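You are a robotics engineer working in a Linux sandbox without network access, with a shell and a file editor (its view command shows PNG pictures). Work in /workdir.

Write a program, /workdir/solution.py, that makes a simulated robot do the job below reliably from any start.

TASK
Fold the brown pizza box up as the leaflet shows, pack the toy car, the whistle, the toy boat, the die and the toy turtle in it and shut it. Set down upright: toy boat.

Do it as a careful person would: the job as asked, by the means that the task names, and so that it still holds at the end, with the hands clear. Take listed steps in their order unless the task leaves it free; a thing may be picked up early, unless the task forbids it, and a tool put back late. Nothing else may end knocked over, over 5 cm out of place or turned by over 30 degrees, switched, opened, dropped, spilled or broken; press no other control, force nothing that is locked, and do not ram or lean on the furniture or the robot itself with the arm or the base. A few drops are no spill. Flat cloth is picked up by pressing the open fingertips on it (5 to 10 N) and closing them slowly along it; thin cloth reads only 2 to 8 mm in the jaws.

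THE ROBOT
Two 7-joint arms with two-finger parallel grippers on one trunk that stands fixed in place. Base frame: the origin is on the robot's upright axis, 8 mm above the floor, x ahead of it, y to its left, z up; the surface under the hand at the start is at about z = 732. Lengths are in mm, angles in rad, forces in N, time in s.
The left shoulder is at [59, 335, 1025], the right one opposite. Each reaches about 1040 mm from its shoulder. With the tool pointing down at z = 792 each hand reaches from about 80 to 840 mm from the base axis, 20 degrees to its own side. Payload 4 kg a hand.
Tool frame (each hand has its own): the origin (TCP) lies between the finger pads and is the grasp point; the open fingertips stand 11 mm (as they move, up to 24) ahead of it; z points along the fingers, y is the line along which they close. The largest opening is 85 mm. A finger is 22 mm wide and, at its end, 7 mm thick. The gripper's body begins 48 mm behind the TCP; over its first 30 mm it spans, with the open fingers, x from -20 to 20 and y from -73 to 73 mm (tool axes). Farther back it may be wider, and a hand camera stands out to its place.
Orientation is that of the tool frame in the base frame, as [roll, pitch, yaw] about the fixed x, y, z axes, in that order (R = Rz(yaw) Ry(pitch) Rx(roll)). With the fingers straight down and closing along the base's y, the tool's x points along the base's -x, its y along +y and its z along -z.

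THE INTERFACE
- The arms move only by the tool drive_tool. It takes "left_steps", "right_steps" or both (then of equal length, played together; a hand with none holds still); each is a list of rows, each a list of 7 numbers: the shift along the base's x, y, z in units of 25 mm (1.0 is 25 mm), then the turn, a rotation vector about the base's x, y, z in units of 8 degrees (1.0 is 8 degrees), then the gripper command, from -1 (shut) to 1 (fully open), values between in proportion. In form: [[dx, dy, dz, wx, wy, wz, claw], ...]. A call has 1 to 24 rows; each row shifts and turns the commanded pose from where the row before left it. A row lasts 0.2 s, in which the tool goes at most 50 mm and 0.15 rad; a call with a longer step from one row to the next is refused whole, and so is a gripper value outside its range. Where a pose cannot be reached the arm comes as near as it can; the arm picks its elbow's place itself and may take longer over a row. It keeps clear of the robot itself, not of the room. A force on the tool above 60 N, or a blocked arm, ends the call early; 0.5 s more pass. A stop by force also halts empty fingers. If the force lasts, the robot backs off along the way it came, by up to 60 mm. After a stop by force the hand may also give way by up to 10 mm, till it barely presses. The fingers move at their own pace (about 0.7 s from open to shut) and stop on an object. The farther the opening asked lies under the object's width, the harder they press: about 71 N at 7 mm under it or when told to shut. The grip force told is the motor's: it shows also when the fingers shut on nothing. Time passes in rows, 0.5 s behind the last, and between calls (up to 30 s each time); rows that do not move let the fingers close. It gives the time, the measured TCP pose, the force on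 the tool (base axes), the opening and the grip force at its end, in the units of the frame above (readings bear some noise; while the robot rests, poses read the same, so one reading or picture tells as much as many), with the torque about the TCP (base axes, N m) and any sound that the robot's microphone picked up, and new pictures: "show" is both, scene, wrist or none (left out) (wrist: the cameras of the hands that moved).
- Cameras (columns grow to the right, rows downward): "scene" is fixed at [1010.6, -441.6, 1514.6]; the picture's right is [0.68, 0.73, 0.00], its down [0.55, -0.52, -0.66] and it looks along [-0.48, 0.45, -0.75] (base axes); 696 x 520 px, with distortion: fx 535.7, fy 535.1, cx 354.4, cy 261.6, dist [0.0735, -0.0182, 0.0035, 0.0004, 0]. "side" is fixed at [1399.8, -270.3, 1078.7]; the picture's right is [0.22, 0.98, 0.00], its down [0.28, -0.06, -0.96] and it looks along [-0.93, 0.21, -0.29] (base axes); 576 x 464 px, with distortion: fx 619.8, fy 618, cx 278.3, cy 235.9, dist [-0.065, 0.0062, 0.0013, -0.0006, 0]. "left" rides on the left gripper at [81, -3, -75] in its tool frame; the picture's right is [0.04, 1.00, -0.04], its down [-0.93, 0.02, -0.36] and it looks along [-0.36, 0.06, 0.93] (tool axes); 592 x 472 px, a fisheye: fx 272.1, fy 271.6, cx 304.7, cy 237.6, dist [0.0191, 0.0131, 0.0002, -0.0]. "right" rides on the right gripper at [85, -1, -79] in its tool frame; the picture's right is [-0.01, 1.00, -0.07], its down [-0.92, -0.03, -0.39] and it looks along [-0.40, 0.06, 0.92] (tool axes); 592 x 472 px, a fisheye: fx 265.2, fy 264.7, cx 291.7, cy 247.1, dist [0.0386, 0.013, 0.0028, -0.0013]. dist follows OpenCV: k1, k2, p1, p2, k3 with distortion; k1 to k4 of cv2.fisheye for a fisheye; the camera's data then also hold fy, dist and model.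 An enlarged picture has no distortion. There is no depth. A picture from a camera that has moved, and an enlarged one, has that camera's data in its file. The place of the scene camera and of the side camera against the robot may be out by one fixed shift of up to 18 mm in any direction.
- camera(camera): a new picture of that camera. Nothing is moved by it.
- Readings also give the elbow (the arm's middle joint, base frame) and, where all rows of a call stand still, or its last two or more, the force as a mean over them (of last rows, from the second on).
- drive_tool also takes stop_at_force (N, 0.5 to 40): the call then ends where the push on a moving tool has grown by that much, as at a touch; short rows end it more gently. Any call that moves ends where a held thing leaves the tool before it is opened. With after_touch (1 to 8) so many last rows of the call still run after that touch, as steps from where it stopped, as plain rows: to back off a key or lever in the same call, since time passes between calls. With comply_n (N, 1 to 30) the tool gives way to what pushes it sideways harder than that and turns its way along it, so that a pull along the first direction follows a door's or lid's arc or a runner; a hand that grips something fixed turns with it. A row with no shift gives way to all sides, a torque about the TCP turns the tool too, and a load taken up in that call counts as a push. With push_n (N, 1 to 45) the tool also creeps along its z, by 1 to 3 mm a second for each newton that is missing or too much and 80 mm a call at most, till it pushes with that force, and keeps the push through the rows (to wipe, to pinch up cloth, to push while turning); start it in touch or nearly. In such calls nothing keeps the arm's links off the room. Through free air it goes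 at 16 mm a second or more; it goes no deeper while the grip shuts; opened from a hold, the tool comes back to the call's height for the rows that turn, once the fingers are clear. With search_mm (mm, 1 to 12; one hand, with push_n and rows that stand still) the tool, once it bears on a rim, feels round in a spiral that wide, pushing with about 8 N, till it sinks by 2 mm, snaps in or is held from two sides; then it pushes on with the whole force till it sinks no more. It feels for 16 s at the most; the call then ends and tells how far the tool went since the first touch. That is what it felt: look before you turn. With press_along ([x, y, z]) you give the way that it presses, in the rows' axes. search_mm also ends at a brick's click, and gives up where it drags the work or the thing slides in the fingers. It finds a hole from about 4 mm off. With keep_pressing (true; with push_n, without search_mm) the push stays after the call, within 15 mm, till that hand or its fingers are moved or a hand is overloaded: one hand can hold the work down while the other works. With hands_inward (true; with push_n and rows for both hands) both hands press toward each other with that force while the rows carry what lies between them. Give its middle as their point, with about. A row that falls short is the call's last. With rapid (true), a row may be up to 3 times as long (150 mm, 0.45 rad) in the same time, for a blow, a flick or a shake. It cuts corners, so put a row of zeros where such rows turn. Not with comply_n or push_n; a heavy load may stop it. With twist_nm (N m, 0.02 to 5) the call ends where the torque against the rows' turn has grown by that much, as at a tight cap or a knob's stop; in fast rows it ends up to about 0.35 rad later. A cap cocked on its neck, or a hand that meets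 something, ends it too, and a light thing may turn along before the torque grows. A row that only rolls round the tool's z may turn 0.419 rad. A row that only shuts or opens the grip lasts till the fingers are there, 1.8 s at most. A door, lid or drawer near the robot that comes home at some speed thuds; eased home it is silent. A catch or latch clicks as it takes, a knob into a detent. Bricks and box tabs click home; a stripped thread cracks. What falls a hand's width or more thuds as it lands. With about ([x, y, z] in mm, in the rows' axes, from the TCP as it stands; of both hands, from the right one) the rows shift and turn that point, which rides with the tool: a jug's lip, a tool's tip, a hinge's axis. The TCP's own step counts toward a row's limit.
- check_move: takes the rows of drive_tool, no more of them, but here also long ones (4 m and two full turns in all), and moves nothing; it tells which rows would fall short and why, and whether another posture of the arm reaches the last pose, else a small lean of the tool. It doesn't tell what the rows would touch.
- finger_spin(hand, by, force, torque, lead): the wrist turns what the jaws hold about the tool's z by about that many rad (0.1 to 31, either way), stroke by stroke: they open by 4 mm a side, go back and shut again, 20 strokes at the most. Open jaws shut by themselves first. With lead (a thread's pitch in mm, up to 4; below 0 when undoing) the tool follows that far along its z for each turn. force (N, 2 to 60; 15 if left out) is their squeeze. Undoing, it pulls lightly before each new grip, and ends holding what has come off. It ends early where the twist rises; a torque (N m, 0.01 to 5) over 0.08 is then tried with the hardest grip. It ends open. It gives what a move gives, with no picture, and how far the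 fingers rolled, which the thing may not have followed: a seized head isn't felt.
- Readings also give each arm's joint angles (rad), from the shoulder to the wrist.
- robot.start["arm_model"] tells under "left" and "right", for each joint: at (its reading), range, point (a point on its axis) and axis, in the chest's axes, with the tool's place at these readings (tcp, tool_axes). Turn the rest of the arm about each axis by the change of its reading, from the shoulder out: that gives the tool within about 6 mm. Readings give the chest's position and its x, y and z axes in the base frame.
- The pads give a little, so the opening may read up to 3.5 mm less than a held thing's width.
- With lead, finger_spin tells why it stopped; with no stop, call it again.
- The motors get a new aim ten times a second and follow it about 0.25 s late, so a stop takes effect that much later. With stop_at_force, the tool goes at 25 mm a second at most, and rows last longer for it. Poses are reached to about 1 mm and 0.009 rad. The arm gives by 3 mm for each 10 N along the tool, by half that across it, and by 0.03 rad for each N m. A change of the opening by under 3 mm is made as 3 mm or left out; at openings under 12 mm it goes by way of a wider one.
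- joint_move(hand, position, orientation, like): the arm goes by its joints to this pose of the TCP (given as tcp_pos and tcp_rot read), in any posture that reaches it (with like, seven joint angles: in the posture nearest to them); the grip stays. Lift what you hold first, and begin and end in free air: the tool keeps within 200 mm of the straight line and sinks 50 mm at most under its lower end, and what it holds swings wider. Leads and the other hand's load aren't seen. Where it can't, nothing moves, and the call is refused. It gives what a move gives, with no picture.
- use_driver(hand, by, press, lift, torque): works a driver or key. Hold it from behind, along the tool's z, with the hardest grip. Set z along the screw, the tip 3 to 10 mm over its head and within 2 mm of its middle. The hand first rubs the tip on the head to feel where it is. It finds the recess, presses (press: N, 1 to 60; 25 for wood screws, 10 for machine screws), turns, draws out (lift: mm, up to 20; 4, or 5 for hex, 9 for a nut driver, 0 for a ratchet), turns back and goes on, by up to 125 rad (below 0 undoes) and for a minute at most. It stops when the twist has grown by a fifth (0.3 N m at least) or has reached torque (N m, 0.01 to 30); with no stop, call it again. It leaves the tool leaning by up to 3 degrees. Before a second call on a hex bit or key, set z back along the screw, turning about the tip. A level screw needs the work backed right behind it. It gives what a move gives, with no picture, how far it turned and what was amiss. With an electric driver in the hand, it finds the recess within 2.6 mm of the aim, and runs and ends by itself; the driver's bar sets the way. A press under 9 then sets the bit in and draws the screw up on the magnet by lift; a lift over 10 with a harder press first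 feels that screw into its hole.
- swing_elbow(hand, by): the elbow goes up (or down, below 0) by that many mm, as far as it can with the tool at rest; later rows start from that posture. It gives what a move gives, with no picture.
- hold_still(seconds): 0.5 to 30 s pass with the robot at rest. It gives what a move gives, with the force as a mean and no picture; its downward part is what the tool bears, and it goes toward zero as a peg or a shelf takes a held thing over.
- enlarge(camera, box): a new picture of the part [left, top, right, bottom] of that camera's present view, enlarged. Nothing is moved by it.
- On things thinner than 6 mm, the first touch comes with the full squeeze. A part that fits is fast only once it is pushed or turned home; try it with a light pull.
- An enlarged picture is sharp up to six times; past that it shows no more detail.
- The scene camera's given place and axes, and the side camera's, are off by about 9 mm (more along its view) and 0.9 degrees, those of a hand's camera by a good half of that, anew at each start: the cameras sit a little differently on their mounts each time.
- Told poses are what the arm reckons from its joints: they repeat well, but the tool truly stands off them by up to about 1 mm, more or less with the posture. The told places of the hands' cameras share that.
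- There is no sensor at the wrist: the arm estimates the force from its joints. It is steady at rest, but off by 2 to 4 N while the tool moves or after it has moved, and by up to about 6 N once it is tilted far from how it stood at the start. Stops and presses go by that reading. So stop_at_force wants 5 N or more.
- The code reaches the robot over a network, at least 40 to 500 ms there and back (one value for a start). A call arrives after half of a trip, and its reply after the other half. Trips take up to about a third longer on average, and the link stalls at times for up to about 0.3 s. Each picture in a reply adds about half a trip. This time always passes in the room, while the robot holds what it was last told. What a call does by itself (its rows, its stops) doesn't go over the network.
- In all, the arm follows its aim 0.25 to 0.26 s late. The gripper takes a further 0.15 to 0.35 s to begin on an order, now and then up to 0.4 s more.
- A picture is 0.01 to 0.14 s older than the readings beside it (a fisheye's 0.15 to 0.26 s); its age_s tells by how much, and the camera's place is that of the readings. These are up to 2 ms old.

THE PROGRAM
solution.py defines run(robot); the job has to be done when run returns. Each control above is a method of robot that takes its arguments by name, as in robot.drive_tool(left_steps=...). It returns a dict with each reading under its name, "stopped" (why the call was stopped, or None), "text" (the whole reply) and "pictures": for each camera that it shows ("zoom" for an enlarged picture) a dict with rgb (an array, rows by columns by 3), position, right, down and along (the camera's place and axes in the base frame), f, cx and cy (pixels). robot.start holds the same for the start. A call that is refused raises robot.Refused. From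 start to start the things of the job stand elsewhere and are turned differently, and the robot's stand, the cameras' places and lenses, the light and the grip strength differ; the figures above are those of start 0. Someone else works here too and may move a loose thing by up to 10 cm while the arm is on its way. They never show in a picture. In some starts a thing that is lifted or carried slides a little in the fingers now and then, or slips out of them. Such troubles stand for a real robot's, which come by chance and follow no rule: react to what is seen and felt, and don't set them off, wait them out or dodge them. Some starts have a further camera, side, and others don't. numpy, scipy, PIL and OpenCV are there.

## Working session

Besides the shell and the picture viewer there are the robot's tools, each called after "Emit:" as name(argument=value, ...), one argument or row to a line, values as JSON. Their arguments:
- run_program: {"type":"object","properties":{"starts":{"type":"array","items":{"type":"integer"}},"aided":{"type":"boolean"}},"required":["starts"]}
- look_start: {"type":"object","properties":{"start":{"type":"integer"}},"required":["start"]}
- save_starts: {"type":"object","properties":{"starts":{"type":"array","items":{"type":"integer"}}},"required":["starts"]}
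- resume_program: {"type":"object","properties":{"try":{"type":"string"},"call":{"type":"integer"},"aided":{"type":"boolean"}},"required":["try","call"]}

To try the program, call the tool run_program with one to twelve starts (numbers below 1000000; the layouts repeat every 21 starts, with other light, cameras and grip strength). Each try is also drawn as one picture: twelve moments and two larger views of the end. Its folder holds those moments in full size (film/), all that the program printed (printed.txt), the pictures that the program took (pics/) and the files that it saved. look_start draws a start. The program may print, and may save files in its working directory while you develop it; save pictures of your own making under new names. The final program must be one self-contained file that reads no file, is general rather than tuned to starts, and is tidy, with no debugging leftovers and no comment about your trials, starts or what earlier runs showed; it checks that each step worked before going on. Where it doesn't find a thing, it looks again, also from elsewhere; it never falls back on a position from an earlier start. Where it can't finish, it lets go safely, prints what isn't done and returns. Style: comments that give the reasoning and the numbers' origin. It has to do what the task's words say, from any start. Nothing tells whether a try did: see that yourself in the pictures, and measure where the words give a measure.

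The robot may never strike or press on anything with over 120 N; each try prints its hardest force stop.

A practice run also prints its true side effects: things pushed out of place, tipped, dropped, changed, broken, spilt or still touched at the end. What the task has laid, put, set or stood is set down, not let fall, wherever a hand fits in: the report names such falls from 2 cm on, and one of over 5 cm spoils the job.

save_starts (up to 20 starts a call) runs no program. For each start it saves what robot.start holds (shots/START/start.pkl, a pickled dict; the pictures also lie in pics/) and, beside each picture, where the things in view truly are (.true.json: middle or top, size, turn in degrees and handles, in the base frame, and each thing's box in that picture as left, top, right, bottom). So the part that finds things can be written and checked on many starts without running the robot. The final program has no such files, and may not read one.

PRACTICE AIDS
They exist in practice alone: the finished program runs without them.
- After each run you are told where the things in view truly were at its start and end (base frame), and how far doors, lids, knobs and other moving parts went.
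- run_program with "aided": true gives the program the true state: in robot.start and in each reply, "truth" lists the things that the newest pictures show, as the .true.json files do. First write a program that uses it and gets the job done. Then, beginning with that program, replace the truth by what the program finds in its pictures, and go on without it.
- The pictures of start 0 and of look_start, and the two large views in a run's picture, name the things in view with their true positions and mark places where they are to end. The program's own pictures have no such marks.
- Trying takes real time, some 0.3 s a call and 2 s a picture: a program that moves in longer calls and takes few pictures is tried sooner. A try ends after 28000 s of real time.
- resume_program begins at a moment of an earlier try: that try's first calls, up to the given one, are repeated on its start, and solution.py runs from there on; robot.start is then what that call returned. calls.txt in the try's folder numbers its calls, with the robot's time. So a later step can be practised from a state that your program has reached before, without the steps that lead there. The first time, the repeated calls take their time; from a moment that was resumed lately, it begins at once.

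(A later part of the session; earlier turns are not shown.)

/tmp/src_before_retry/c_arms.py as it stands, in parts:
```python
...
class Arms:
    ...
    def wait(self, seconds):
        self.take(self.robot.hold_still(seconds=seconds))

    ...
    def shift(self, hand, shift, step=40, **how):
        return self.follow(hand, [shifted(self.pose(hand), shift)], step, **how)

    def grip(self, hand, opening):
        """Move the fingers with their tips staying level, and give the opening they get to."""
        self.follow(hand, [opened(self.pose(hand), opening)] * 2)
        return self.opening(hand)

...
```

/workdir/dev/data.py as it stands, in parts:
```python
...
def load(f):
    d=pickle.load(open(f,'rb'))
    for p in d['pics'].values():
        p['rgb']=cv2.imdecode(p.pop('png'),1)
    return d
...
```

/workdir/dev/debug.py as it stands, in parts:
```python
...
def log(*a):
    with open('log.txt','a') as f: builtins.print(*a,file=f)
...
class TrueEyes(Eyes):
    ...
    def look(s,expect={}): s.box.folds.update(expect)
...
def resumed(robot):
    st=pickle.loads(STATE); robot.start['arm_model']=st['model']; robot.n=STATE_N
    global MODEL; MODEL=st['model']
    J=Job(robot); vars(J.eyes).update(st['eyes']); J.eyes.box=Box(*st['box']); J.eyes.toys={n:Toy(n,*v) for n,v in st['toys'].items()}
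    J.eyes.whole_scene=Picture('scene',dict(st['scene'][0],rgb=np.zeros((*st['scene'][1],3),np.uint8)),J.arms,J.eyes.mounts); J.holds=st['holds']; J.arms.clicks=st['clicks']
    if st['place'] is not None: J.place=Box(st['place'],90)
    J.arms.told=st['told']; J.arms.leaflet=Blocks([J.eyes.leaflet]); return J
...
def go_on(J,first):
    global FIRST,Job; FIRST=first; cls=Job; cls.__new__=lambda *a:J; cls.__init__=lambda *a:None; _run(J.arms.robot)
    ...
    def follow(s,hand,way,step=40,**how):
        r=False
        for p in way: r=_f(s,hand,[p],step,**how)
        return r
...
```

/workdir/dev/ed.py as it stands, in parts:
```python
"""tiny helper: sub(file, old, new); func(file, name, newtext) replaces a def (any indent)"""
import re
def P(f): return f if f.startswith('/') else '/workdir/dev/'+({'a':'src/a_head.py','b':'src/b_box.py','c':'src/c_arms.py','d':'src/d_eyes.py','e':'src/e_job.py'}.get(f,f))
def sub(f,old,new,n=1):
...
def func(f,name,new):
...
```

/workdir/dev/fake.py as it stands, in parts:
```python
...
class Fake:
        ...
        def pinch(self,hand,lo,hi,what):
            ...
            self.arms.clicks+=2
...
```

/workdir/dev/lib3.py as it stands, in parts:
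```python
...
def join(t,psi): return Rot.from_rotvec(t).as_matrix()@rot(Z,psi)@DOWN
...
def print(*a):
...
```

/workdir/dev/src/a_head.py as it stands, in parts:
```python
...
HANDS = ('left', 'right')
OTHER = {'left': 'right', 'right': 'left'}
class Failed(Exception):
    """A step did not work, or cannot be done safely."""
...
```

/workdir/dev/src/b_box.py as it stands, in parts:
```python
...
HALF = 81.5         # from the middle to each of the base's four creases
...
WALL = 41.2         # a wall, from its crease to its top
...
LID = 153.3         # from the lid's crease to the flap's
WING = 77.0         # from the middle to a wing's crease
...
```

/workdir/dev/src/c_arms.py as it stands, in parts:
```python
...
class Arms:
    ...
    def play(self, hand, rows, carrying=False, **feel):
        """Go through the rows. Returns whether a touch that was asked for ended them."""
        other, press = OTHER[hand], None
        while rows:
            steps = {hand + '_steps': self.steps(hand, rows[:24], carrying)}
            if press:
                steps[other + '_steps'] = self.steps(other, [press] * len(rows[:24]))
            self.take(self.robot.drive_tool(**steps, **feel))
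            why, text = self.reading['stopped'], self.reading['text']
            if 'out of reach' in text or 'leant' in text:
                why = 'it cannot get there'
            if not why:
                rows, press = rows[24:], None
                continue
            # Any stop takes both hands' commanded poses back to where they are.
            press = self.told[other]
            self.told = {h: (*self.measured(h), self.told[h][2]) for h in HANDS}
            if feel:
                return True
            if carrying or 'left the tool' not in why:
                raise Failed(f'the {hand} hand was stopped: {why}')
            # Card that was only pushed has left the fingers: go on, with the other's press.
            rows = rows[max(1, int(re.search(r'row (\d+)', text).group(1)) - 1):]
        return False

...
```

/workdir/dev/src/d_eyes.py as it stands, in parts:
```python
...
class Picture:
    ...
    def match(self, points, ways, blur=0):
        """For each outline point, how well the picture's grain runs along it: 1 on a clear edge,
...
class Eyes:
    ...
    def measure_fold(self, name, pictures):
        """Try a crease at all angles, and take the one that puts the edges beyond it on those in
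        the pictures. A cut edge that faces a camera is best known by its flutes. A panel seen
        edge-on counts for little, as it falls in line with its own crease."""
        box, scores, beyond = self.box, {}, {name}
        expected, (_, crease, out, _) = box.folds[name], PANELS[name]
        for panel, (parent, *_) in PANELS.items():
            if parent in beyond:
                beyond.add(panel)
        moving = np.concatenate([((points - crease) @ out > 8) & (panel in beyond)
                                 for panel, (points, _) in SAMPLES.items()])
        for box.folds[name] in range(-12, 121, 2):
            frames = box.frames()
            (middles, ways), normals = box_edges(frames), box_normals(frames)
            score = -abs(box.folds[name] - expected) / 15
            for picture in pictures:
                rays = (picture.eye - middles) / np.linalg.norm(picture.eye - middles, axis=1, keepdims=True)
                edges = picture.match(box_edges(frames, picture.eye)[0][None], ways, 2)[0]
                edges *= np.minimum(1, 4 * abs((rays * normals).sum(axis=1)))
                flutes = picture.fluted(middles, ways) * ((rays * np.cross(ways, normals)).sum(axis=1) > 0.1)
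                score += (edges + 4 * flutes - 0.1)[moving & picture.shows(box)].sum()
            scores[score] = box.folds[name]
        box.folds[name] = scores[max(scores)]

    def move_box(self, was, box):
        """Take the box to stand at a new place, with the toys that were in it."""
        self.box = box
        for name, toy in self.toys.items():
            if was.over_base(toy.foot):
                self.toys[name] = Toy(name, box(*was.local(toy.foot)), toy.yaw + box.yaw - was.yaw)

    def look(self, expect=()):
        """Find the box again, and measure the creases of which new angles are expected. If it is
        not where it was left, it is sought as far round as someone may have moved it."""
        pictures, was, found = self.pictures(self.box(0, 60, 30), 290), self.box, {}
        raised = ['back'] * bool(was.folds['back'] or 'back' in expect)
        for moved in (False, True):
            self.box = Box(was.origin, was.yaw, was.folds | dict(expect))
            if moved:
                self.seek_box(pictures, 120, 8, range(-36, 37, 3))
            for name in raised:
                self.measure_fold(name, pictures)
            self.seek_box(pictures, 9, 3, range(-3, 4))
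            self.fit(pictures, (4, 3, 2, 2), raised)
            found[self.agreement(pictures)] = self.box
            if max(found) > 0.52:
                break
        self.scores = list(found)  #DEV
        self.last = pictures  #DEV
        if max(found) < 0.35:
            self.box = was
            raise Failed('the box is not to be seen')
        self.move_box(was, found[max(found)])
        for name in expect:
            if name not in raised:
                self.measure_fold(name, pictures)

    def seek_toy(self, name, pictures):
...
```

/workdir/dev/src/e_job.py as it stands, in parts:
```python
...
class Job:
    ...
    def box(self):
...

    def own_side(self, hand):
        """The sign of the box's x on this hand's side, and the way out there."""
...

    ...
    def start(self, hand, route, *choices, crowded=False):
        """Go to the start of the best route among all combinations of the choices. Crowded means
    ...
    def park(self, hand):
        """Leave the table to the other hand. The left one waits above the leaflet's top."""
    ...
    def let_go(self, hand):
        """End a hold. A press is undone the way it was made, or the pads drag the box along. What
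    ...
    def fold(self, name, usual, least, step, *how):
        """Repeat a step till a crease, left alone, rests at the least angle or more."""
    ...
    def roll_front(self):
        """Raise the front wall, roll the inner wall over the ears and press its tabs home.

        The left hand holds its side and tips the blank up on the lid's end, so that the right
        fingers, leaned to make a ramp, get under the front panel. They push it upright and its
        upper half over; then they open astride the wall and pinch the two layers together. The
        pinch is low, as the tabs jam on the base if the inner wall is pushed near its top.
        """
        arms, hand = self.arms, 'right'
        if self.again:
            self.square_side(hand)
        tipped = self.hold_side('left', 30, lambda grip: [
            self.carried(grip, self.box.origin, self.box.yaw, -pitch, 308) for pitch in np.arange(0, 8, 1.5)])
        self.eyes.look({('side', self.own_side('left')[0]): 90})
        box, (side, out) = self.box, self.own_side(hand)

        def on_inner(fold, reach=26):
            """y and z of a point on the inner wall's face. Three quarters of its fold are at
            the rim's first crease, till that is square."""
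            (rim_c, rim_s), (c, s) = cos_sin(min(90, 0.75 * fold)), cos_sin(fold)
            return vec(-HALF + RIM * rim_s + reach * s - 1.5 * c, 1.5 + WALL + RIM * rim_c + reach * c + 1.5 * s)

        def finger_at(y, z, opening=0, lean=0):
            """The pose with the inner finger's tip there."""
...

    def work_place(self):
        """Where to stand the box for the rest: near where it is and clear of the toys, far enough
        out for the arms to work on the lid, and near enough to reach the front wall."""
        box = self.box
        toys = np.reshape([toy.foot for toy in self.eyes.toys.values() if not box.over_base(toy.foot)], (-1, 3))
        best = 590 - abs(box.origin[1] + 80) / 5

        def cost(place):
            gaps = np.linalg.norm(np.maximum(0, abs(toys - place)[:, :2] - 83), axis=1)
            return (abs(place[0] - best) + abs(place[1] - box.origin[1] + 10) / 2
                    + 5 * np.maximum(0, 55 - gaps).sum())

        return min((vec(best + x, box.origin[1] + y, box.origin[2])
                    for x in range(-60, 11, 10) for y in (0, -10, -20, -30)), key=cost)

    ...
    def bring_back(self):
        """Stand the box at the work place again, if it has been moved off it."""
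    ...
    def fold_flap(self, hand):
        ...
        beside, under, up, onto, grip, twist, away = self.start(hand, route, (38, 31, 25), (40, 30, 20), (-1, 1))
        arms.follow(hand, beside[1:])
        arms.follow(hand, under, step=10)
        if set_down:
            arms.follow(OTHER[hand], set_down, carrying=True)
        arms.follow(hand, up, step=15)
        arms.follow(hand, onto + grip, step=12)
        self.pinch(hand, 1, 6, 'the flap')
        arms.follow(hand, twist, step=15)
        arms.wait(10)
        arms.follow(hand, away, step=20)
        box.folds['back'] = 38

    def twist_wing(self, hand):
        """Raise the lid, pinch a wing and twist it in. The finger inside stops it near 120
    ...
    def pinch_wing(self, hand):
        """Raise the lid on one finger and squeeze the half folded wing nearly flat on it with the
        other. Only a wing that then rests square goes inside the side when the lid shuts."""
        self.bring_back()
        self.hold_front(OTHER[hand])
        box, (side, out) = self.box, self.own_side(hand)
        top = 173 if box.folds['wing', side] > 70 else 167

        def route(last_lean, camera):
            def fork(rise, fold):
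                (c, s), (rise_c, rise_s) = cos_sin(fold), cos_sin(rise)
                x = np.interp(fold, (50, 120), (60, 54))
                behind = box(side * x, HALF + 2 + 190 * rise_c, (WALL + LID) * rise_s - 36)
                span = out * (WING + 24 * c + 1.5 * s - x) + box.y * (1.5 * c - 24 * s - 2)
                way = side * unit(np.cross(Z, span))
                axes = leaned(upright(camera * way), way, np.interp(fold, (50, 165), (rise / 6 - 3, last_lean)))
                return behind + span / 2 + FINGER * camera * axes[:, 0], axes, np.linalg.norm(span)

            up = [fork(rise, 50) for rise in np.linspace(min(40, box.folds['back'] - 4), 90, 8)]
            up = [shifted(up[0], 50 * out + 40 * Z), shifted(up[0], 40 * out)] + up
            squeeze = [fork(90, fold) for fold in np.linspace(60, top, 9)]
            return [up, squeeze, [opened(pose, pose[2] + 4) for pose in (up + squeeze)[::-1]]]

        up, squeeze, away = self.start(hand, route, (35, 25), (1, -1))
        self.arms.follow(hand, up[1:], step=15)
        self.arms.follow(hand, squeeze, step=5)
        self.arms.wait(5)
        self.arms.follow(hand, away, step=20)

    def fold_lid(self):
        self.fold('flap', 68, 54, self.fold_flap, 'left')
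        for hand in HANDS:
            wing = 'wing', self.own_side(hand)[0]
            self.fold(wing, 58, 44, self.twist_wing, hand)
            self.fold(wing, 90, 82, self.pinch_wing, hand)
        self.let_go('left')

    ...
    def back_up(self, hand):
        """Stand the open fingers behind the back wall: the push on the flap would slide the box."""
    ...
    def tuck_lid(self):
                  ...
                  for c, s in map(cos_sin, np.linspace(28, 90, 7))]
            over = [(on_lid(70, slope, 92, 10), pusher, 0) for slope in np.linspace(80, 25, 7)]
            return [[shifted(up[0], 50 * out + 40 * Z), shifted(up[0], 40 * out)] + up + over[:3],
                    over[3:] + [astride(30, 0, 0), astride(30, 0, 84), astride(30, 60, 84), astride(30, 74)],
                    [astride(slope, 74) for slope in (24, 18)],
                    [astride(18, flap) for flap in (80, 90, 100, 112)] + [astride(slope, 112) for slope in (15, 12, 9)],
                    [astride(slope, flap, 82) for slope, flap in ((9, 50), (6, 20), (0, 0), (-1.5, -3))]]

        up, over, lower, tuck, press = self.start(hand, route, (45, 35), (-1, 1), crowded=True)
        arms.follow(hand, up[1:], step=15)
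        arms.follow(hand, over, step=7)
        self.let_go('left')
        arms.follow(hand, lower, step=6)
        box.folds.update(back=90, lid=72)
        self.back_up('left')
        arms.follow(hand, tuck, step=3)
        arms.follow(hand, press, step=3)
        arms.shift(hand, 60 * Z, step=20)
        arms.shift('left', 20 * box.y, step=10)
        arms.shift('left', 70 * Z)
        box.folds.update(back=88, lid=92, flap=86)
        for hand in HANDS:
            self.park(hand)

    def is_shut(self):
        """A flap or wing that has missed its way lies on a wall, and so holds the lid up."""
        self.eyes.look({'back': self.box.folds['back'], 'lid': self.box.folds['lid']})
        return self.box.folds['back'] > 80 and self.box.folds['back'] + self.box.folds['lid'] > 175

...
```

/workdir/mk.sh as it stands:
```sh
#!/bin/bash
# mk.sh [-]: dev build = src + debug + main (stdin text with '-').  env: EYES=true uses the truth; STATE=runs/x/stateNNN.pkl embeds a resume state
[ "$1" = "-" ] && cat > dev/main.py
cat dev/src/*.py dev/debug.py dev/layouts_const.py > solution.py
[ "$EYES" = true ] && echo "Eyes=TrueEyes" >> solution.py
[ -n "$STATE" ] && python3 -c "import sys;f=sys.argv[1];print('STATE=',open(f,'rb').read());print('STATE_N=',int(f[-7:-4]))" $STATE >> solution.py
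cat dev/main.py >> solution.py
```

```bash
cd /workdir
cd dev && python3 - <<'E'
from ed import *
sub('c',"""            if feel:
                return True
            if carrying or 'left the tool' not in why:
                raise Failed(f'the {hand} hand was stopped: {why}')
""","""            if feel and 'force' in why:
                return True
            if carrying or 'left the tool' not in why:
                raise Failed(f'the {hand} hand was stopped: {why}')
""")
sub('d',"""        box.folds[name] = scores[max(scores)]

""","""        box.folds[name] = scores[max(scores)]
        return max(scores)

    def measure_back(self, pictures):
        \"\"\"A lid that has been bent is either held shut, or has taken the back wall half open.\"\"\"
        folds, found = self.box.folds, []
        if folds['lid']:
            for folds['back'] in (44, 88):
                found.append((self.measure_fold('lid', pictures), folds['back'], folds['lid']))
            _, folds['back'], folds['lid'] = max(found)
        self.measure_fold('back', pictures)

""")
sub('d',"""        raised = ['back'] * bool(was.folds['back'] or 'back' in expect)
""","""        raised = ['back'] if was.folds['back'] else []
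""")
sub('d',"""            for name in raised:
                self.measure_fold(name, pictures)
            self.seek_box""","""            if raised:
                self.measure_back(pictures)
            self.seek_box""")
sub('d',"""            if name not in raised:
                self.measure_fold(name, pictures)
""","""            self.measure_fold(name, pictures)
""")
sub('e',"""    def work_place(self):
""","""    def settle(self, hand):
        \"\"\"Work on the lid rolls the box by a few degrees in the hand that holds it. Loosened
        for a moment, that hand lets it lie flat again.\"\"\"
        self.arms.grip(hand, 22)
        self.pinch(hand, 7, 12, 'the front wall')

    def work_place(self):
""")
sub('e',"""        arms.follow(hand, away, step=20)
        box.folds['back'] = 38
""","""        arms.follow(hand, away, step=20)
        box.folds['back'] = 38
        self.settle(OTHER[hand])
""")
sub('e',"""        arms.follow(hand, twist, step=15)
        arms.follow(hand, away, step=20)
""","""        arms.follow(hand, twist, step=15)
        arms.follow(hand, away, step=20)
        self.settle(OTHER[hand])
""")
sub('e',"""        top = 173 if box.folds['wing', side] > 70 else 167
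""","""        top = 170 if box.folds['wing', side] > 70 else 163
""")
sub('e',"""                x = np.interp(fold, (50, 120), (60, 54))
                behind = box(side * x, HALF + 2 + 190 * rise_c, (WALL + LID) * rise_s - 36)
                span = out * (WING + 24 * c + 1.5 * s - x) + box.y * (1.5 * c - 24 * s - 2)
""","""                behind = box(side * (WING - 24), HALF + 2 + 190 * rise_c, (WALL + LID) * rise_s - 36)
                span = out * (24 + 25 * c + 1.5 * s) + box.y * (1.5 * c - 25 * s - 2)
""")
sub('e',"""        self.arms.wait(5)
        self.arms.follow(hand, away, step=20)
""","""        self.arms.wait(5)
        self.arms.follow(hand, away, step=20)
        self.settle(OTHER[hand])

    def square_wing(self, hand):
        self.fold(('wing', self.own_side(hand)[0]), 94, 88, self.pinch_wing, hand)
""")
sub('e',"""            wing = 'wing', self.own_side(hand)[0]
            self.fold(wing, 58, 44, self.twist_wing, hand)
            self.fold(wing, 90, 82, self.pinch_wing, hand)
""","""            self.fold(('wing', self.own_side(hand)[0]), 58, 44, self.twist_wing, hand)
            self.square_wing(hand)
""")
sub('e',"""        arms, hand = self.arms, 'right'
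        self.bring_back()
        self.park(hand)
""","""        arms, hand = self.arms, 'right'
        if self.again:
            for either in HANDS:
                self.square_wing(either)
            self.let_go('left')
        self.bring_back()
        self.park(hand)
""")
sub('e',"""        arms.follow(hand, over, step=7)
        self.let_go('left')
        arms.follow(hand, lower, step=6)
        box.folds.update(back=90, lid=72)
        self.back_up('left')
        arms.follow(hand, tuck, step=3)
        arms.follow(hand, press, step=3)
        arms.shift(hand, 60 * Z, step=20)
        arms.shift('left', 20 * box.y, step=10)
        arms.shift('left', 70 * Z)
        box.folds.update(back=88, lid=92, flap=86)
        for hand in HANDS:
            self.park(hand)
""","""        box.folds.update(back=90, lid=72)
        if not catches(over, 7):
            self.let_go('left')
            if not catches(lower, 6):
                self.back_up('left')
                catches(tuck + press, 3)
                arms.shift('left', 20 * box.y, step=10)
                arms.shift('left', 70 * Z + 30 * box.y)
            self.park('left')
        arms.shift(hand, 60 * Z, step=20)
        self.park(hand)
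""")
sub('e',"""        up, over, lower, tuck, press = self.start(""","""        def catches(way, step):
            \"\"\"A lid that goes freely takes under 6 N.\"\"\"
            return arms.follow(hand, way, step, stop_at_force=15)

        up, over, lower, tuck, press = self.start(""")
sub('e',"""        self.eyes.look({'back': self.box.folds['back'], 'lid': self.box.folds['lid']})
""","""        self.eyes.look({'lid': 92})
""")
E
cd .. ; python3 - <<'E'
import json,glob
import collections
C=collections.Counter()
for i in range(40):
    T={}
    for f in glob.glob(f'/workdir/shots/{i}/pics/*.true.json'): T.update({t['name']:t for t in json.load(open(f))['things']})
    for n,t in T.items(): C[n,t.get('tilt')]+=1
print(C)
E
export OMP_NUM_THREADS=1; EYES=true ./mk.sh; time python3 dev/fake.py 10 17 19 12
```

```text
Counter({('brown pizza box', 0): 40, ('toy car', 0): 40, ('brown pizza box inside', None): 40, ('whistle', 0): 40, ('toy boat', 0): 40, ('die', 0): 40, ('toy turtle', 0): 40, ('box leaflet', 0): 37, ('brown pizza box right side', None): 34, ('brown pizza box back wall', None): 33, ('brown pizza box right back ear', None): 31, ('brown pizza box front wall', None): 30, ('brown pizza box right front ear', None): 29, ('brown pizza box wall top', None): 27, ('brown pizza box inner wall', None): 22, ('brown pizza box left side', None): 21, ('brown pizza box left front ear', None): 16, ('brown pizza box lid', None): 15, ('brown pizza box right lid wing', None): 15, ('brown pizza box left back ear', None): 14, ('brown pizza box left lid wing', None): 13, ('folded orange t-shirt', 0): 10, ('brown pizza box lid flap', None): 5, ('orange t-shirt', None): 2})
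10 563s 249 calls cpu 5 ok
    why 0 work fing=8@6 /12 travel  /32 arm j6=4@32 elb=19@37 /44
    why 1 work  /12 travel  /32 arm j6=3@31 elb=18@37 /44
    RETRY pack_toy ('toy turtle',) the right hand has no clear way pack_toy:1823 > approach:1096 > <lambda>:1823 | pinch_wing<square_wing right 8; take_toy<pack_toy right 5; FAILED pack_toy<pack right the
17 485s 207 calls cpu 3 ok
    RETRY pack_toy ('die',) the right hand has no clear way pack_toy:1821 > take_toy:1807
    RETRY pack_toy ('die',) the right hand has no clear way pack_toy:1821 > take_toy:1807
    RETRY pack_toy ('die',) the right hand has no clear way pack_toy:1821 > take_toy:1807 | FAILED take_toy<pack_toy right the; FAILED take_toy<pack_toy right the; FAILED take_toy<pack_toy right the; FAILED take_toy<pack_toy right the
19 484s 200 calls cpu 3 ok
    why 0 work far=17@0 /12 travel ball2=-26@3 fing=0@0 far=17@20 /21 arm j6=16@32 elb=18@27 /33
    why 0 work far=17@0 /12 travel ball2=-28@5 fing=0@3 ball7=15@10 /30 arm j7=-30@14 /42
    RETRY pack_toy ('toy car',) the right hand has no clear way pack_toy:1823 > approach:1096 > <lambda>:1823 | FAILED pack_toy<pack right the
12 565s 235 calls cpu 5 ok | 
real	0m15.482s
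user	0m25.398s
sys	0m0.068s
```

```bash
cd /workdir && sed -n '452,459p' runs/036_start12/calls.txt | cut -c1-100; STATE=runs/036_start12/state455.pkl ./mk.sh - <<'E'
def main(robot):
    J=resumed(robot); go_on(J,10)
E
```

```text
452 797.7 s hold_still
453 798.0 s enlarge
454 798.5 s camera
455 799.0 s camera
456 805.2 s drive_tool
457 808.6 s drive_tool
458 810.0 s hold_still
459 810.3 s enlarge
```

Emit:
resume_program(
  try="036_start12",
  call=455,
  aided=true,
)

```text
start 12: the program ran to its end; ended at 1096 s after 113 calls; force stops 0; side effects: none; picture: runs/037_start12/film.png
truly, at the start (base frame, mm): brown pizza box middle [614.0, -146.0, 744.0], turned 131.0 degrees; toy car middle [422.0, -25.0, 753.0], turned 60.0 degrees; brown pizza box inside top [612.0, -147.0, 745.0], turned 131.0 degrees; whistle middle [870.0, -20.0, 752.0], turned -91.0 degrees; toy boat middle [608.0, 47.0, 757.0], turned 179.0 degrees; die middle [930.0, 40.0, 754.0], turned -3.0 degrees; toy turtle middle [473.0, 30.0, 753.0], turned 27.0 degrees; brown pizza box left lid wing middle [522.0, -348.0, 744.0], turned to 0.0 degrees (shut 90.0, open 0.0); brown pizza box left back ear middle [604.0, -290.0, 744.0], turned to 0.0 degrees (shut 90.0, open 0.0); brown pizza box lid middle [463.0, -277.0, 744.0], turned to -0.0 degrees (shut 90.0, open 0.0); brown pizza box back wall middle [536.0, -213.0, 744.0], turned to -0.0 degrees (shut 90.0, open 0.0); brown pizza box left side middle [681.0, -224.0, 744.0], turned to 0.0 degrees (shut 90.0, open 0.0); brown pizza box lid flap middle [393.0, -337.0, 744.0], turned to 0.0 degrees (shut 90.0, open 0.0); brown pizza box right lid wing middle [400.0, -209.0, 744.0], turned to 0.0 degrees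 (shut 90.0, open 0.0); brown pizza box right back ear middle [470.0, -136.0, 744.0], turned to 0.0 degrees (shut 90.0, open 0.0); box leaflet middle [668.0, 208.0, 875.0], turned 2.0 degrees
truly, at the end (base frame, mm): brown pizza box middle [572.0, -157.0, 744.0], turned 92.0 degrees; toy car middle [524.0, -119.0, 756.0], turned 3.0 degrees; brown pizza box inside top [570.0, -157.0, 745.0], turned 92.0 degrees; whistle middle [612.0, -138.0, 755.0], turned -86.0 degrees; toy boat middle [529.0, -200.0, 760.0], turned 2.0 degrees; die middle [561.0, -161.0, 757.0], turned -88.0 degrees; toy turtle middle [604.0, -199.0, 756.0], turned -89.0 degrees; brown pizza box left back ear middle [496.0, -218.0, 764.0], turned to 89.4 degrees (shut 90.0, open 0.0); box leaflet middle [668.0, 208.0, 875.0], turned 2.0 degrees; brown pizza box left side middle [575.0, -238.0, 764.0], turned to 89.3 degrees (shut 90.0, open 0.0); brown pizza box left lid wing middle [570.0, -230.0, 767.0], turned to 102.2 degrees (shut 90.0, open 0.0); folded orange t-shirt middle [506.0, 434.0, 773.0], turned 95.0 degrees; folded orange t-shirt middle [496.0, 429.0, 752.0], turned 92.0 degrees; brown pizza box back wall middle [489.0, -160.0, 764.0], turned to 87.9 degrees (shut 90.0, open 0.0); brown pizza box lid middle [565.0, -157.0, 782.0], turned to 93.8 degrees (shut 90.0, open 0.0); brown pizza box left front ear middle [652.0, -209.0, 764.0], turned to 89.5 degrees (shut 90.0, open 0.0)
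truly, parts that move: brown pizza box left lid wing turns from 90 (shut) to 0 (open) degrees: 0 at the start, -0.4 to 172 on the way, 102.2 at the end; brown pizza box left back ear turns from 90 (shut) to 0 (open) degrees: 0 at the start, -21 to 159 on the way, 89.4 at the end; brown pizza box lid turns from 90 (shut) to 0 (open) degrees: -0 at the start, -4.4 to 93.8 on the way, 93.8 at the end; brown pizza box back wall turns from 90 (shut) to 0 (open) degrees: -0 at the start, -0.5 to 90.6 on the way, 87.9 at the end; brown pizza box left side turns from 90 (shut) to 0 (open) degrees: 0 at the start, 0 to 143.5 on the way, 89.3 at the end; brown pizza box lid flap turns from 90 (shut) to 0 (open) degrees: 0 at the start, -0.2 to 124.7 on the way, 86 at the end; brown pizza box right lid wing turns from 90 (shut) to 0 (open) degrees: 0 at the start, -1.8 to 172 on the way, 102.1 at the end; brown pizza box right back ear turns from 90 (shut) to 0 (open) degrees: 0 at the start, -19.5 to 158.7 on the way, 89.7 at the end
```

```bash
cd /workdir && : > dev/main.py; cat > lg.sh <<'E'
#!/bin/bash
# lg.sh run [from] [to]: the log between two call numbers, shortened
awk -v a=${2:-0} -v b=${3:-99999} '{ if (match($0,/^  \[[0-9]+\]/)) n=substr($0,4,RLENGTH-4)+0; else if ($0 ~ /^[A-Z]+ [0-9]+ /) n=$2+0; if (n>=a && n<=b) print }' runs/$1*/log.txt | grep -v "   plan [a-z]" | sed -E -e 's/ (s|fe|be)[+-]=(8[89]|9[01])//g' -e 's/ +/ /g' -e 's/\[ /[/g' -e 's/oF \[[^]]*\] //' | cut -c1-${W:-200}
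E
chmod +x lg.sh; ./lg.sh 037 | grep -vE "hover|draw_back|hold_front"
```

```text
LOOK 461 809s cpu1 [573.6 -158.1 741.7] 91.2 ag[53.] err[-0.4 -0.1] 0.2 ba=38/38 
LOOK 467 816s cpu2 [570.5 -158.2 741.7] 91.4 ag[52.] err[-1.5 0.8] 0.4 ba=38/38 
 [470] tuck_lid<shut r [-120. 210.5 87.1] err [0. 0.8 -0.1] F [-1.2 -0.9 -1.9] g 0.0 box[572, -159, 744] 91 t0 fr=90 ri=80 in=101 fl=70 w-=92
 [471] tuck_lid<shut r [-70.3 46.7 127.8] err [-0.3 0. -0.6] F [-0.8 1.7 -1.3] g 0.0 box[572, -159, 745] 92 t1 fr=90 ri=80 in=101 li=26 fl=70 w+=82 w-=92
 ! stopped in row 10 (right hand): the force on the tool changed by as much as was asked; the commanded pose now lies on the row's line, as far along as the tool got
 [472] tuck_lid<shut r [-70.5 17.1 110.7] err [-0.2 -0. 0.2] F [-1.6 -0.4 2.5] g 0.0 box[576, -158, 744] 93 t0 fr=90 ri=80 in=101 li=45 w+=78 w-=92
 [473] tuck_lid<shut r [-69.9 17.2 170.3] err [0.4 0. -0.3] F [-0.5 0.1 -0.9] g 13.9 box[574, -159, 744] 92 t0 fr=90 ri=80 in=101 li=33 fl=70 w+=78 w-=92
LOOK 478 839s cpu9 [573.2 -157.9 741.7] 92.5 ag[47. 46.] err[-1.8 0.1] 0.5 ba=44/42 li=20 
RETRY tuck_lid () it did not come out right 
LOOK 486 858s cpu5 [573.6 -157.5 741.7] 92.5 ag[53.] err[-1.4 0.5] 0.5 ba=44 li=20/17 
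LOOK 491 869s cpu9 [573.6 -157.3 741.7] 92.3 ag[51.] err[-1.4 0.7] 0.3 ba=89/42 
 [494] pinch_wing<square_wing l [127.1 229.5 127.5] err [-1.3 0.6 -0.8] F [2.5 0.6 0.7] g 46.1 box[574, -158, 744] 92 t0 fr=90 ri=79 in=102 fl=70 w+=78
 [495] pinch_wing<square_wing l [77.4 83.4 156.2] err [-0.9 0.4 0. ] F [1.8 0.6 1.5] g 46.1 box[574, -158, 744] 92 t0 fr=90 ri=79 in=102 li=25 fl=70 w+=78
 [496] pinch_wing<square_wing l [62.9 79.9 153.4] err [1.1 0.7 1.2] F [7.1 1.3 2.5] g 7.7 box[575, -160, 744] 93 t0 fr=90 ri=79 in=102 li=23 fl=70 w+=172
 [499] pinch_wing<square_wing l [127.5 228.8 128.2] err [-0.9 0. -0.1] F [0.5 -0.4 -1. ] g 49.6 box[574, -158, 744] 92 t0 fr=90 ri=79 in=102 fl=70 w+=102
 [500] settle<pinch_wing r [-50.1 -78.7 23. ] err [-0.1 -0.5 0.5] F [-1.1 -0.7 -0.8] g 21.9 box[574, -158, 744] 92 t0 fr=89 ri=79 in=100 fl=70 w+=102
 [501] pinch<settle r [-49.9 -78.7 22.8] err [0.1 -0.5 0.3] F [-0.1 -0.6 -0.7] g 9.5 box[574, -158, 744] 92 t0 fr=90 ri=79 in=102 fl=70 w+=102
LOOK 505 916s cpu9 [573.4 -156.7 741.7] 92.4 ag[44. 38.] err[-1.6 1.3] 0.4 ba=44 w+=102/102 
LOOK 511 934s cpu8 [573.5 -157.2 741.7] 92.1 ag[46.] err[-1.5 0.8] 0.1 ba=44 
 [518] pinch_wing<square_wing r [-129.3 229.5 127.8] err [-0.8 0.7 -0.5] F [-0.3 0.4 0. ] g 46.1 box[573, -158, 744] 92 t0 fr=90 ri=79 in=102 fl=70 w-=92
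 [519] pinch_wing<square_wing r [-78.9 83.5 155.6] err [-0.6 0.4 -0.6] F [-0.1 0.3 -0.7] g 46.1 box[573, -158, 744] 92 t0 fr=90 ri=79 in=102 li=26 fl=70 w-=92
 [520] pinch_wing<square_wing r [-64.1 79.5 153.5] err [-2.2 0.3 1.3] F [-1.9 1.6 2.8] g 7.7 box[573, -156, 744] 92 t0 fr=90 ri=79 in=102 li=22 fl=70 w-=172
 [523] pinch_wing<square_wing r [-128.8 228.9 128.6] err [-0.4 0.1 0.3] F [-0.8 -0.1 0.3] g 50.0 box[572, -158, 744] 92 t0 fr=90 ri=79 in=102 fl=70 w-=103
 [524] settle<pinch_wing l [50.5 -77.5 21.8] err [-0.4 0.1 -0.7] F [1.9 -0.3 -0.6] g 21.9 box[573, -158, 744] 92 t0 fr=89 ri=79 in=100 fl=70 w-=103
 [525] pinch<settle l [50.4 -77.6 21.7] err [-0.5 0. -0.8] F [1.8 -0.4 -0.4] g 9.5 box[573, -158, 744] 92 t0 fr=90 ri=79 in=102 fl=70 w-=103
LOOK 529 988s cpu9 [570.7 -157.6 741.7] 92.1 ag[47.] err[-2.3 0.4] 0.1 ba=45 w-=102/103 
LOOK 537 1007s cpu8 [570.6 -157.6 741.7] 92.9 ag[51.] err[-2.4 0.4] 0.9 ba=44/46 
LOOK 543 1021s cpu4 [568.4 -157.3 741.7] 92.8 ag[53.] err[-1.6 0.7] 0.8 ba=44/45 
 [547] tuck_lid<shut r [-120.7 209.2 86.7] err [-0.7 -0.5 -0.5] F [1.8 -1.5 -0.1] g 0.0 box[570, -157, 744] 92 t0 fr=90 ri=79 in=101 li=19 w-=103
 [548] tuck_lid<shut r [-70.9 46.2 128.6] err [-0.9 -0.4 0.2] F [-1.5 -0.8 0.8] g 0.0 box[570, -157, 744] 92 t0 fr=90 ri=79 in=101 li=31 fl=70 w+=102 w-=103
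 [550] tuck_lid<shut r [-0.2 -31.1 102.7] err [-0.6 0.1 0.7] F [-1.5 -1.2 1.8] g 72.1 box[570, -157, 744] 92 t0 fr=90 ri=79 in=101 li=58 fl=75 w+=102 w-=103
 [553] tuck_lid<shut r [0.4 -40.8 77.5] err [0. 0.2 0.3] F [-3. -1. -0.5] g 72.1 box[570, -157, 744] 92 t0 fr=89 ri=79 in=100 li=71 fl=75 w+=102 w-=103
 [555] back_up<tuck_lid l [108.5 169.4 109.6] err [-1.5 -0.6 -0.4] F [1. -1.6 -0.8] g 70.7 box[570, -157, 744] 92 t0 fr=89 ri=79 in=100 li=71 fl=74 w+=102 w-=103
 [556] back_up<tuck_lid l [-2.1 111.3 19.6] err [-2.1 -0.7 -0.4] F [0.8 0.7 1.1] g 70.7 box[570, -157, 744] 92 t0 fr=89 ri=79 in=100 ba=91 li=71 fl=74 w-=103
 [557] back_up<tuck_lid l [-1. 92.4 19.3] err [-1. -0.6 -0.7] F [2.8 2.1 0. ] g 70.7 box[570, -157, 744] 92 t0 fr=89 ri=79 in=100 ba=91 li=71 fl=74 w-=103
 [558] tuck_lid<shut r [-0. -51.7 46.8] err [-0.4 -0.1 1.8] F [-0.7 -1.8 4.2] g 82.8 box[572, -157, 744] 92 t0 fr=89 ri=79 in=100 ba=88 li=92 fl=88
 [559] tuck_lid<shut l [-0.7 113.4 19.5] err [-0.7 0.4 -0.5] F [1.9 0.8 -0.2] g 70.7 box[572, -157, 744] 92 t0 fr=89 ri=79 in=100 ba=88 li=93 fl=87
 [560] tuck_lid<shut l [-0.9 143.4 90.1] err [-0.9 0.4 0.1] F [1.1 0.5 0. ] g 70.7 box[572, -157, 744] 92 t0 fr=89 ri=79 in=100 li=94 fl=86 w-=102
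 [563] tuck_lid<shut r [-0.4 -51.4 105.7] err [-0.8 0.2 0.7] F [-1.2 -0.3 -1.4] g 82.8 box[572, -157, 744] 92 t0 fr=89 ri=79 in=100 li=94 fl=86 w-=102
LOOK 568 1095s cpu4 [570.5 -156.6 741.7] 92.3 ag[57.] err[-1.5 0.4] 0.3 ba=88/88 li=90/94 
```

View /workdir/runs/037_start12/film.png

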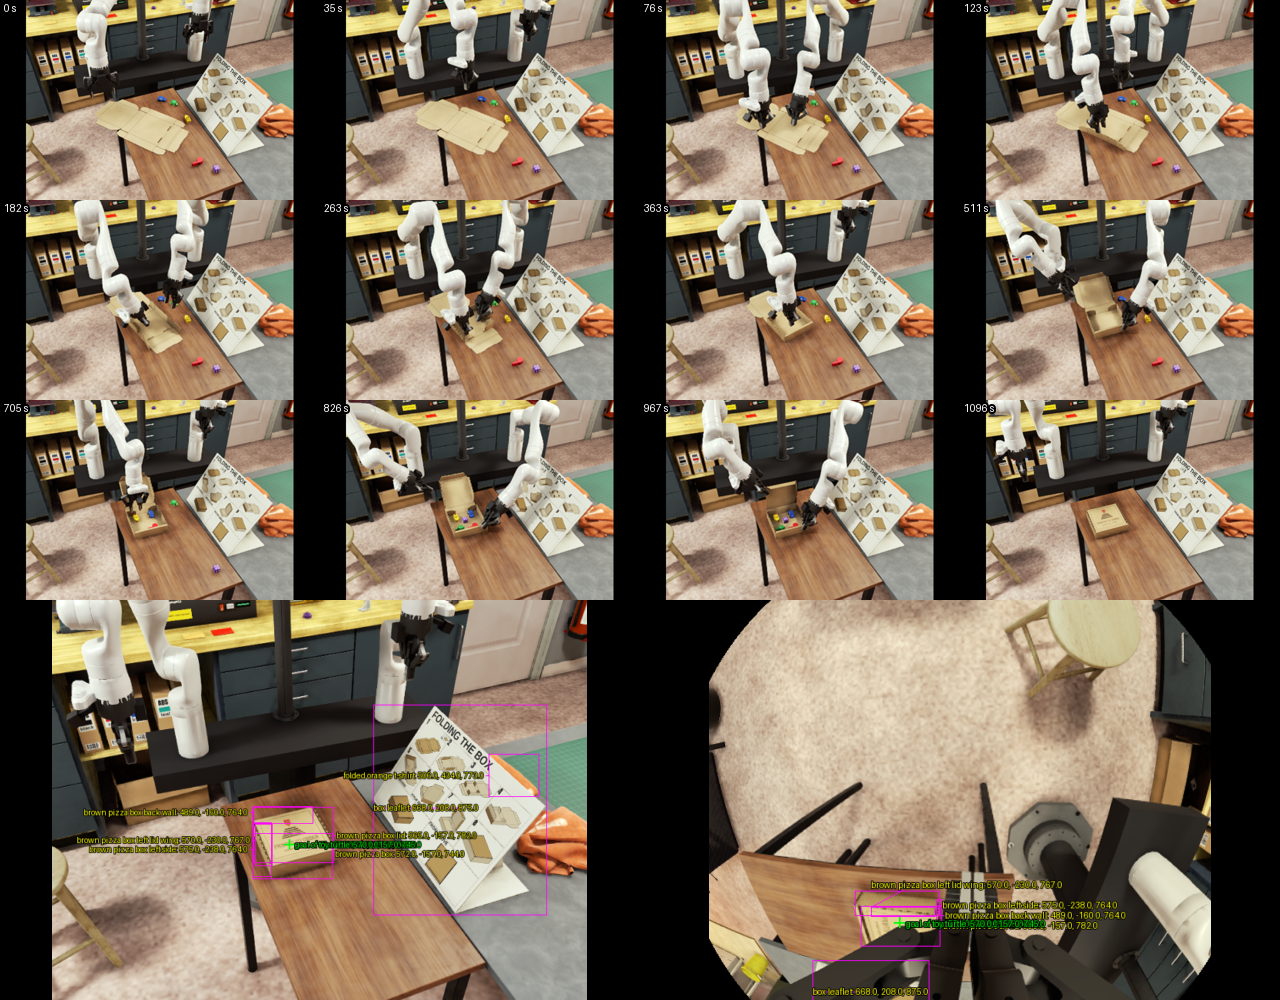

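```bash
cd /workdir
cd dev && python3 - <<'E'
from ed import *
sub('e',"top = 170 if box.folds['wing', side] > 70 else 163","top = 164 if box.folds['wing', side] > 70 else 159")
func('d','measure_back','''
    def measure_lid(self, pictures):
        """A lid that has been swung over is either held shut, or has taken the back wall half open."""
        folds, found = self.box.folds, []
        for folds['back'] in (44, 88):
            found.append((self.measure_fold('lid', pictures), folds['back'], folds['lid']))
        _, folds['back'], folds['lid'] = max(found)
''')
sub('d',"""            if raised:
                self.measure_back(pictures)
""","""            if 'lid' in expect:
                self.measure_lid(pictures)
            if raised:
                self.measure_fold('back', pictures)
""")
E
cd ..; python3 - <<'E'
exec(open('dev/layouts_const.py').read())
import json,glob
for i in range(21):
    T={}
    for f in glob.glob(f'/workdir/shots/{i}/pics/*.true.json'): T.update({t['name']:t for t in json.load(open(f))['things']})
    print(i,' '.join(f"{n[-4:]}({T[n]['centre'][0]:.0f},{T[n]['centre'][1]:.0f},{T[n]['yaw']:.0f})" for n in ('brown pizza box','toy car','whistle','toy boat','die','toy turtle','box leaflet') if n in T))
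E
for i in 10 17 19; do grep -E "grasp|pack_toy|take_toy" /tmp/fake$i/log.txt | grep -E "grasp|pinch|FAILED" | cut -c1-150; done
```

```text
0  box(591,-122,-78)  car(408,23,-171) stle(519,70,77) boat(868,29,-173) die(858,90,-82) rtle(662,74,25) flet(669,223,-2)
1  box(538,-72,-111)  car(664,43,165) stle(367,55,166) boat(355,112,-177) die(607,76,44) rtle(847,12,-64) flet(621,252,-6)
2  box(552,-69,99)  car(439,135,-165) stle(284,96,132) boat(618,138,17) die(347,74,-146) rtle(690,159,-110) flet(551,313,7)
3  box(528,-80,-105)  car(490,95,-154) stle(646,83,57) boat(911,-16,14) die(598,99,92) rtle(738,46,178) flet(691,227,-6)
4  box(497,-71,-97)  car(589,90,165) stle(313,39,-73) boat(353,104,-30) die(763,38,178) rtle(698,61,-39) flet(565,253,-1)
5  box(468,-203,-84)  car(454,-9,2) stle(342,-9,-40) boat(597,-15,54) die(840,-137,82) rtle(740,-20,75) flet(628,134,-1)
6  box(553,-32,-96)  car(743,159,-97) stle(924,171,-22) boat(390,113,6) die(507,138,-115) rtle(839,164,120) flet(660,323,5)
7  box(536,-118,89)  car(539,28,-7) stle(324,18,-63) boat(410,49,158) die(618,20,-96) rtle(841,-7,-39) flet(617,192,-3)
8  box(544,-66,106)  car(341,80,-85) stle(834,-15,14) boat(738,101,-169) die(765,-60,90) rtle(505,74,-162) flet(646,258,5)
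9  box(548,-139,-84)  car(450,31,111) stle(377,-18,-125) boat(692,43,-147) die(863,49,-60) rtle(889,-131,-10) flet(603,185,3)
10  box(637,-212,103)  car(413,-14,-70) stle(531,-14,-16) boat(631,-26,-1) die(758,-35,21) rtle(905,-86,-125) flet(660,106,-4)
11  box(601,-168,94)  car(314,-14,123) stle(515,1,0) boat(792,-68,-107) die(827,-126,-22) rtle(367,9,174) flet(622,125,-7)
12  box(614,-146,131)  car(422,-25,60) stle(870,-20,-91) boat(608,47,179) die(930,40,-3) rtle(473,30,27) flet(668,208,2)
13  box(568,-135,-62)  car(459,4,-21) stle(337,-33,-134) boat(854,75,43) die(668,110,-169) rtle(886,31,-19) flet(592,229,7)
14  box(635,-112,-135)  car(436,84,-156) stle(434,-15,35) boat(642,99,-47) die(712,69,39) rtle(547,86,-79) flet(685,232,-6)
15  box(493,-131,-94)  car(826,65,2) stle(664,77,-170) boat(327,68,131) die(749,-5,121) rtle(869,-64,143) flet(678,214,-4)
16  box(579,30,-82)  car(397,208,41) stle(307,90,-20) boat(809,264,-13) die(737,219,-6) rtle(535,212,105) flet(545,377,3)
17  box(543,-174,-97)  car(883,11,-35) stle(445,34,130) boat(801,19,-142) die(924,-46,-117) rtle(330,36,79)
18  box(523,6,-93)  car(821,164,-3) stle(348,135,8) boat(302,-48,120) die(601,184,164) rtle(459,157,-30) flet(532,315,5)
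19  box(574,-157,-107)  car(316,-126,-36) stle(500,39,-100) boat(820,5,75) die(717,36,-127) rtle(625,6,122) flet(579,181,-4)
20  box(644,-97,112)  car(439,25,47) stle(336,-20,-28) boat(567,58,-3) die(711,93,120) rtle(874,83,54) flet(588,221,4)
   plan grasp  car right 0.0 score 20 cpu 0
  [175] pinch<take_toy r [209.5 151.1   4.9] err [-0.  0.  0.] F [ 0.  0. 30.] oF [ 0.  0. 30.] g 0 [ 0.1  1.  -0.9  1.8  0.8  0.7  0.6]
   plan grasp stle right 21.0 score 20 cpu 0
  [185] pinch<take_toy r [209.1  32.3   6.2] err [-0. -0.  0.] F [ 0.  0. 30.] oF [ 0.  0. 30.] g 0 [ 0.   1.2 -1.1  1.5  1.1  1.   1.6]
   plan grasp boat right 21.0 score 20 cpu 0
  [195] pinch<take_toy r [197.1 -67.4   6.2] err [-0. -0.  0.] F [ 0.  0. 30.] oF [ 0.  0. 30.] g 0 [ 0.   1.3 -1.1  1.1  1.   1.2  2.2]
   plan grasp die right 10.0 score 20 cpu 0
  [207] pinch<take_toy r [ 187.6 -195.9    4.9] err [-0. -0.  0.] F [ 0.  0. 30.] oF [ 0.  0. 30.] g 0 [ 0.2  1.3 -0.8  0.6  0.8  1.2  2.9]
   plan grasp rtle right 114.0 score 20 cpu 0
  [218] pinch<take_toy r [ 133.7 -347.4   19.1] err [ 0. -0.  0.] F [ 0.  0. 30.] oF [ 0.  0. 30.] g 0 [ 0.6  1.4  0.6  0.6  0.1  0.7 -1.4]
   plan FAILED pack_toy<pack right the right hand has no clear way
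   plan grasp  car left 57.0 score 20 cpu 0
  [163] pinch<take_toy l [ 192.7 -316.6   12.8] err [0. 0. 0.] F [ 0.  0. 30.] oF [ 0.  0. 30.] g 0 [ 0.4  1.3  0.   0.7 -0.1  0.5  0.4]
   plan grasp stle right 0.0 score 20 cpu 0
  [176] pinch<take_toy r [218.  126.2   3. ] err [-0.  0.  0.] F [ 0.  0. 30.] oF [ 0.  0. 30.] g 0 [ 0.5  0.9 -0.4  1.5  0.5  0.8 -2. ]
   plan grasp boat right 20.0 score 20 cpu 0
  [188] pinch<take_toy r [ 204.9 -232.2    6.8] err [-0. -0.  0.] F [ 0.  0. 30.] oF [ 0.  0. 30.] g 0 [ 0.4  1.3 -0.2  0.5  0.1  1.   0.2]
   plan grasp die right inf score 20 cpu 0
   plan FAILED take_toy<pack_toy right the right hand has no clear way
   plan grasp die right inf score 20 cpu 0
   plan FAILED take_toy<pack_toy right the right hand has no clear way
   plan grasp die right inf score 20 cpu 0
   plan FAILED take_toy<pack_toy right the right hand has no clear way
   plan grasp die right inf score 20 cpu 0
   plan FAILED take_toy<pack_toy right the right hand has no clear way
   plan grasp  car right 28.0 score 20 cpu 0
  [169] pinch<take_toy r [ 38.5 255.2   8.2] err [ 0. -0.  0.] F [ 0.  0. 30.] oF [ 0.  0. 30.] g 0 [ 0.6  0.9 -0.8  2.3  1.4  1.1  0. ]
   plan FAILED pack_toy<pack right the right hand has no clear way
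```

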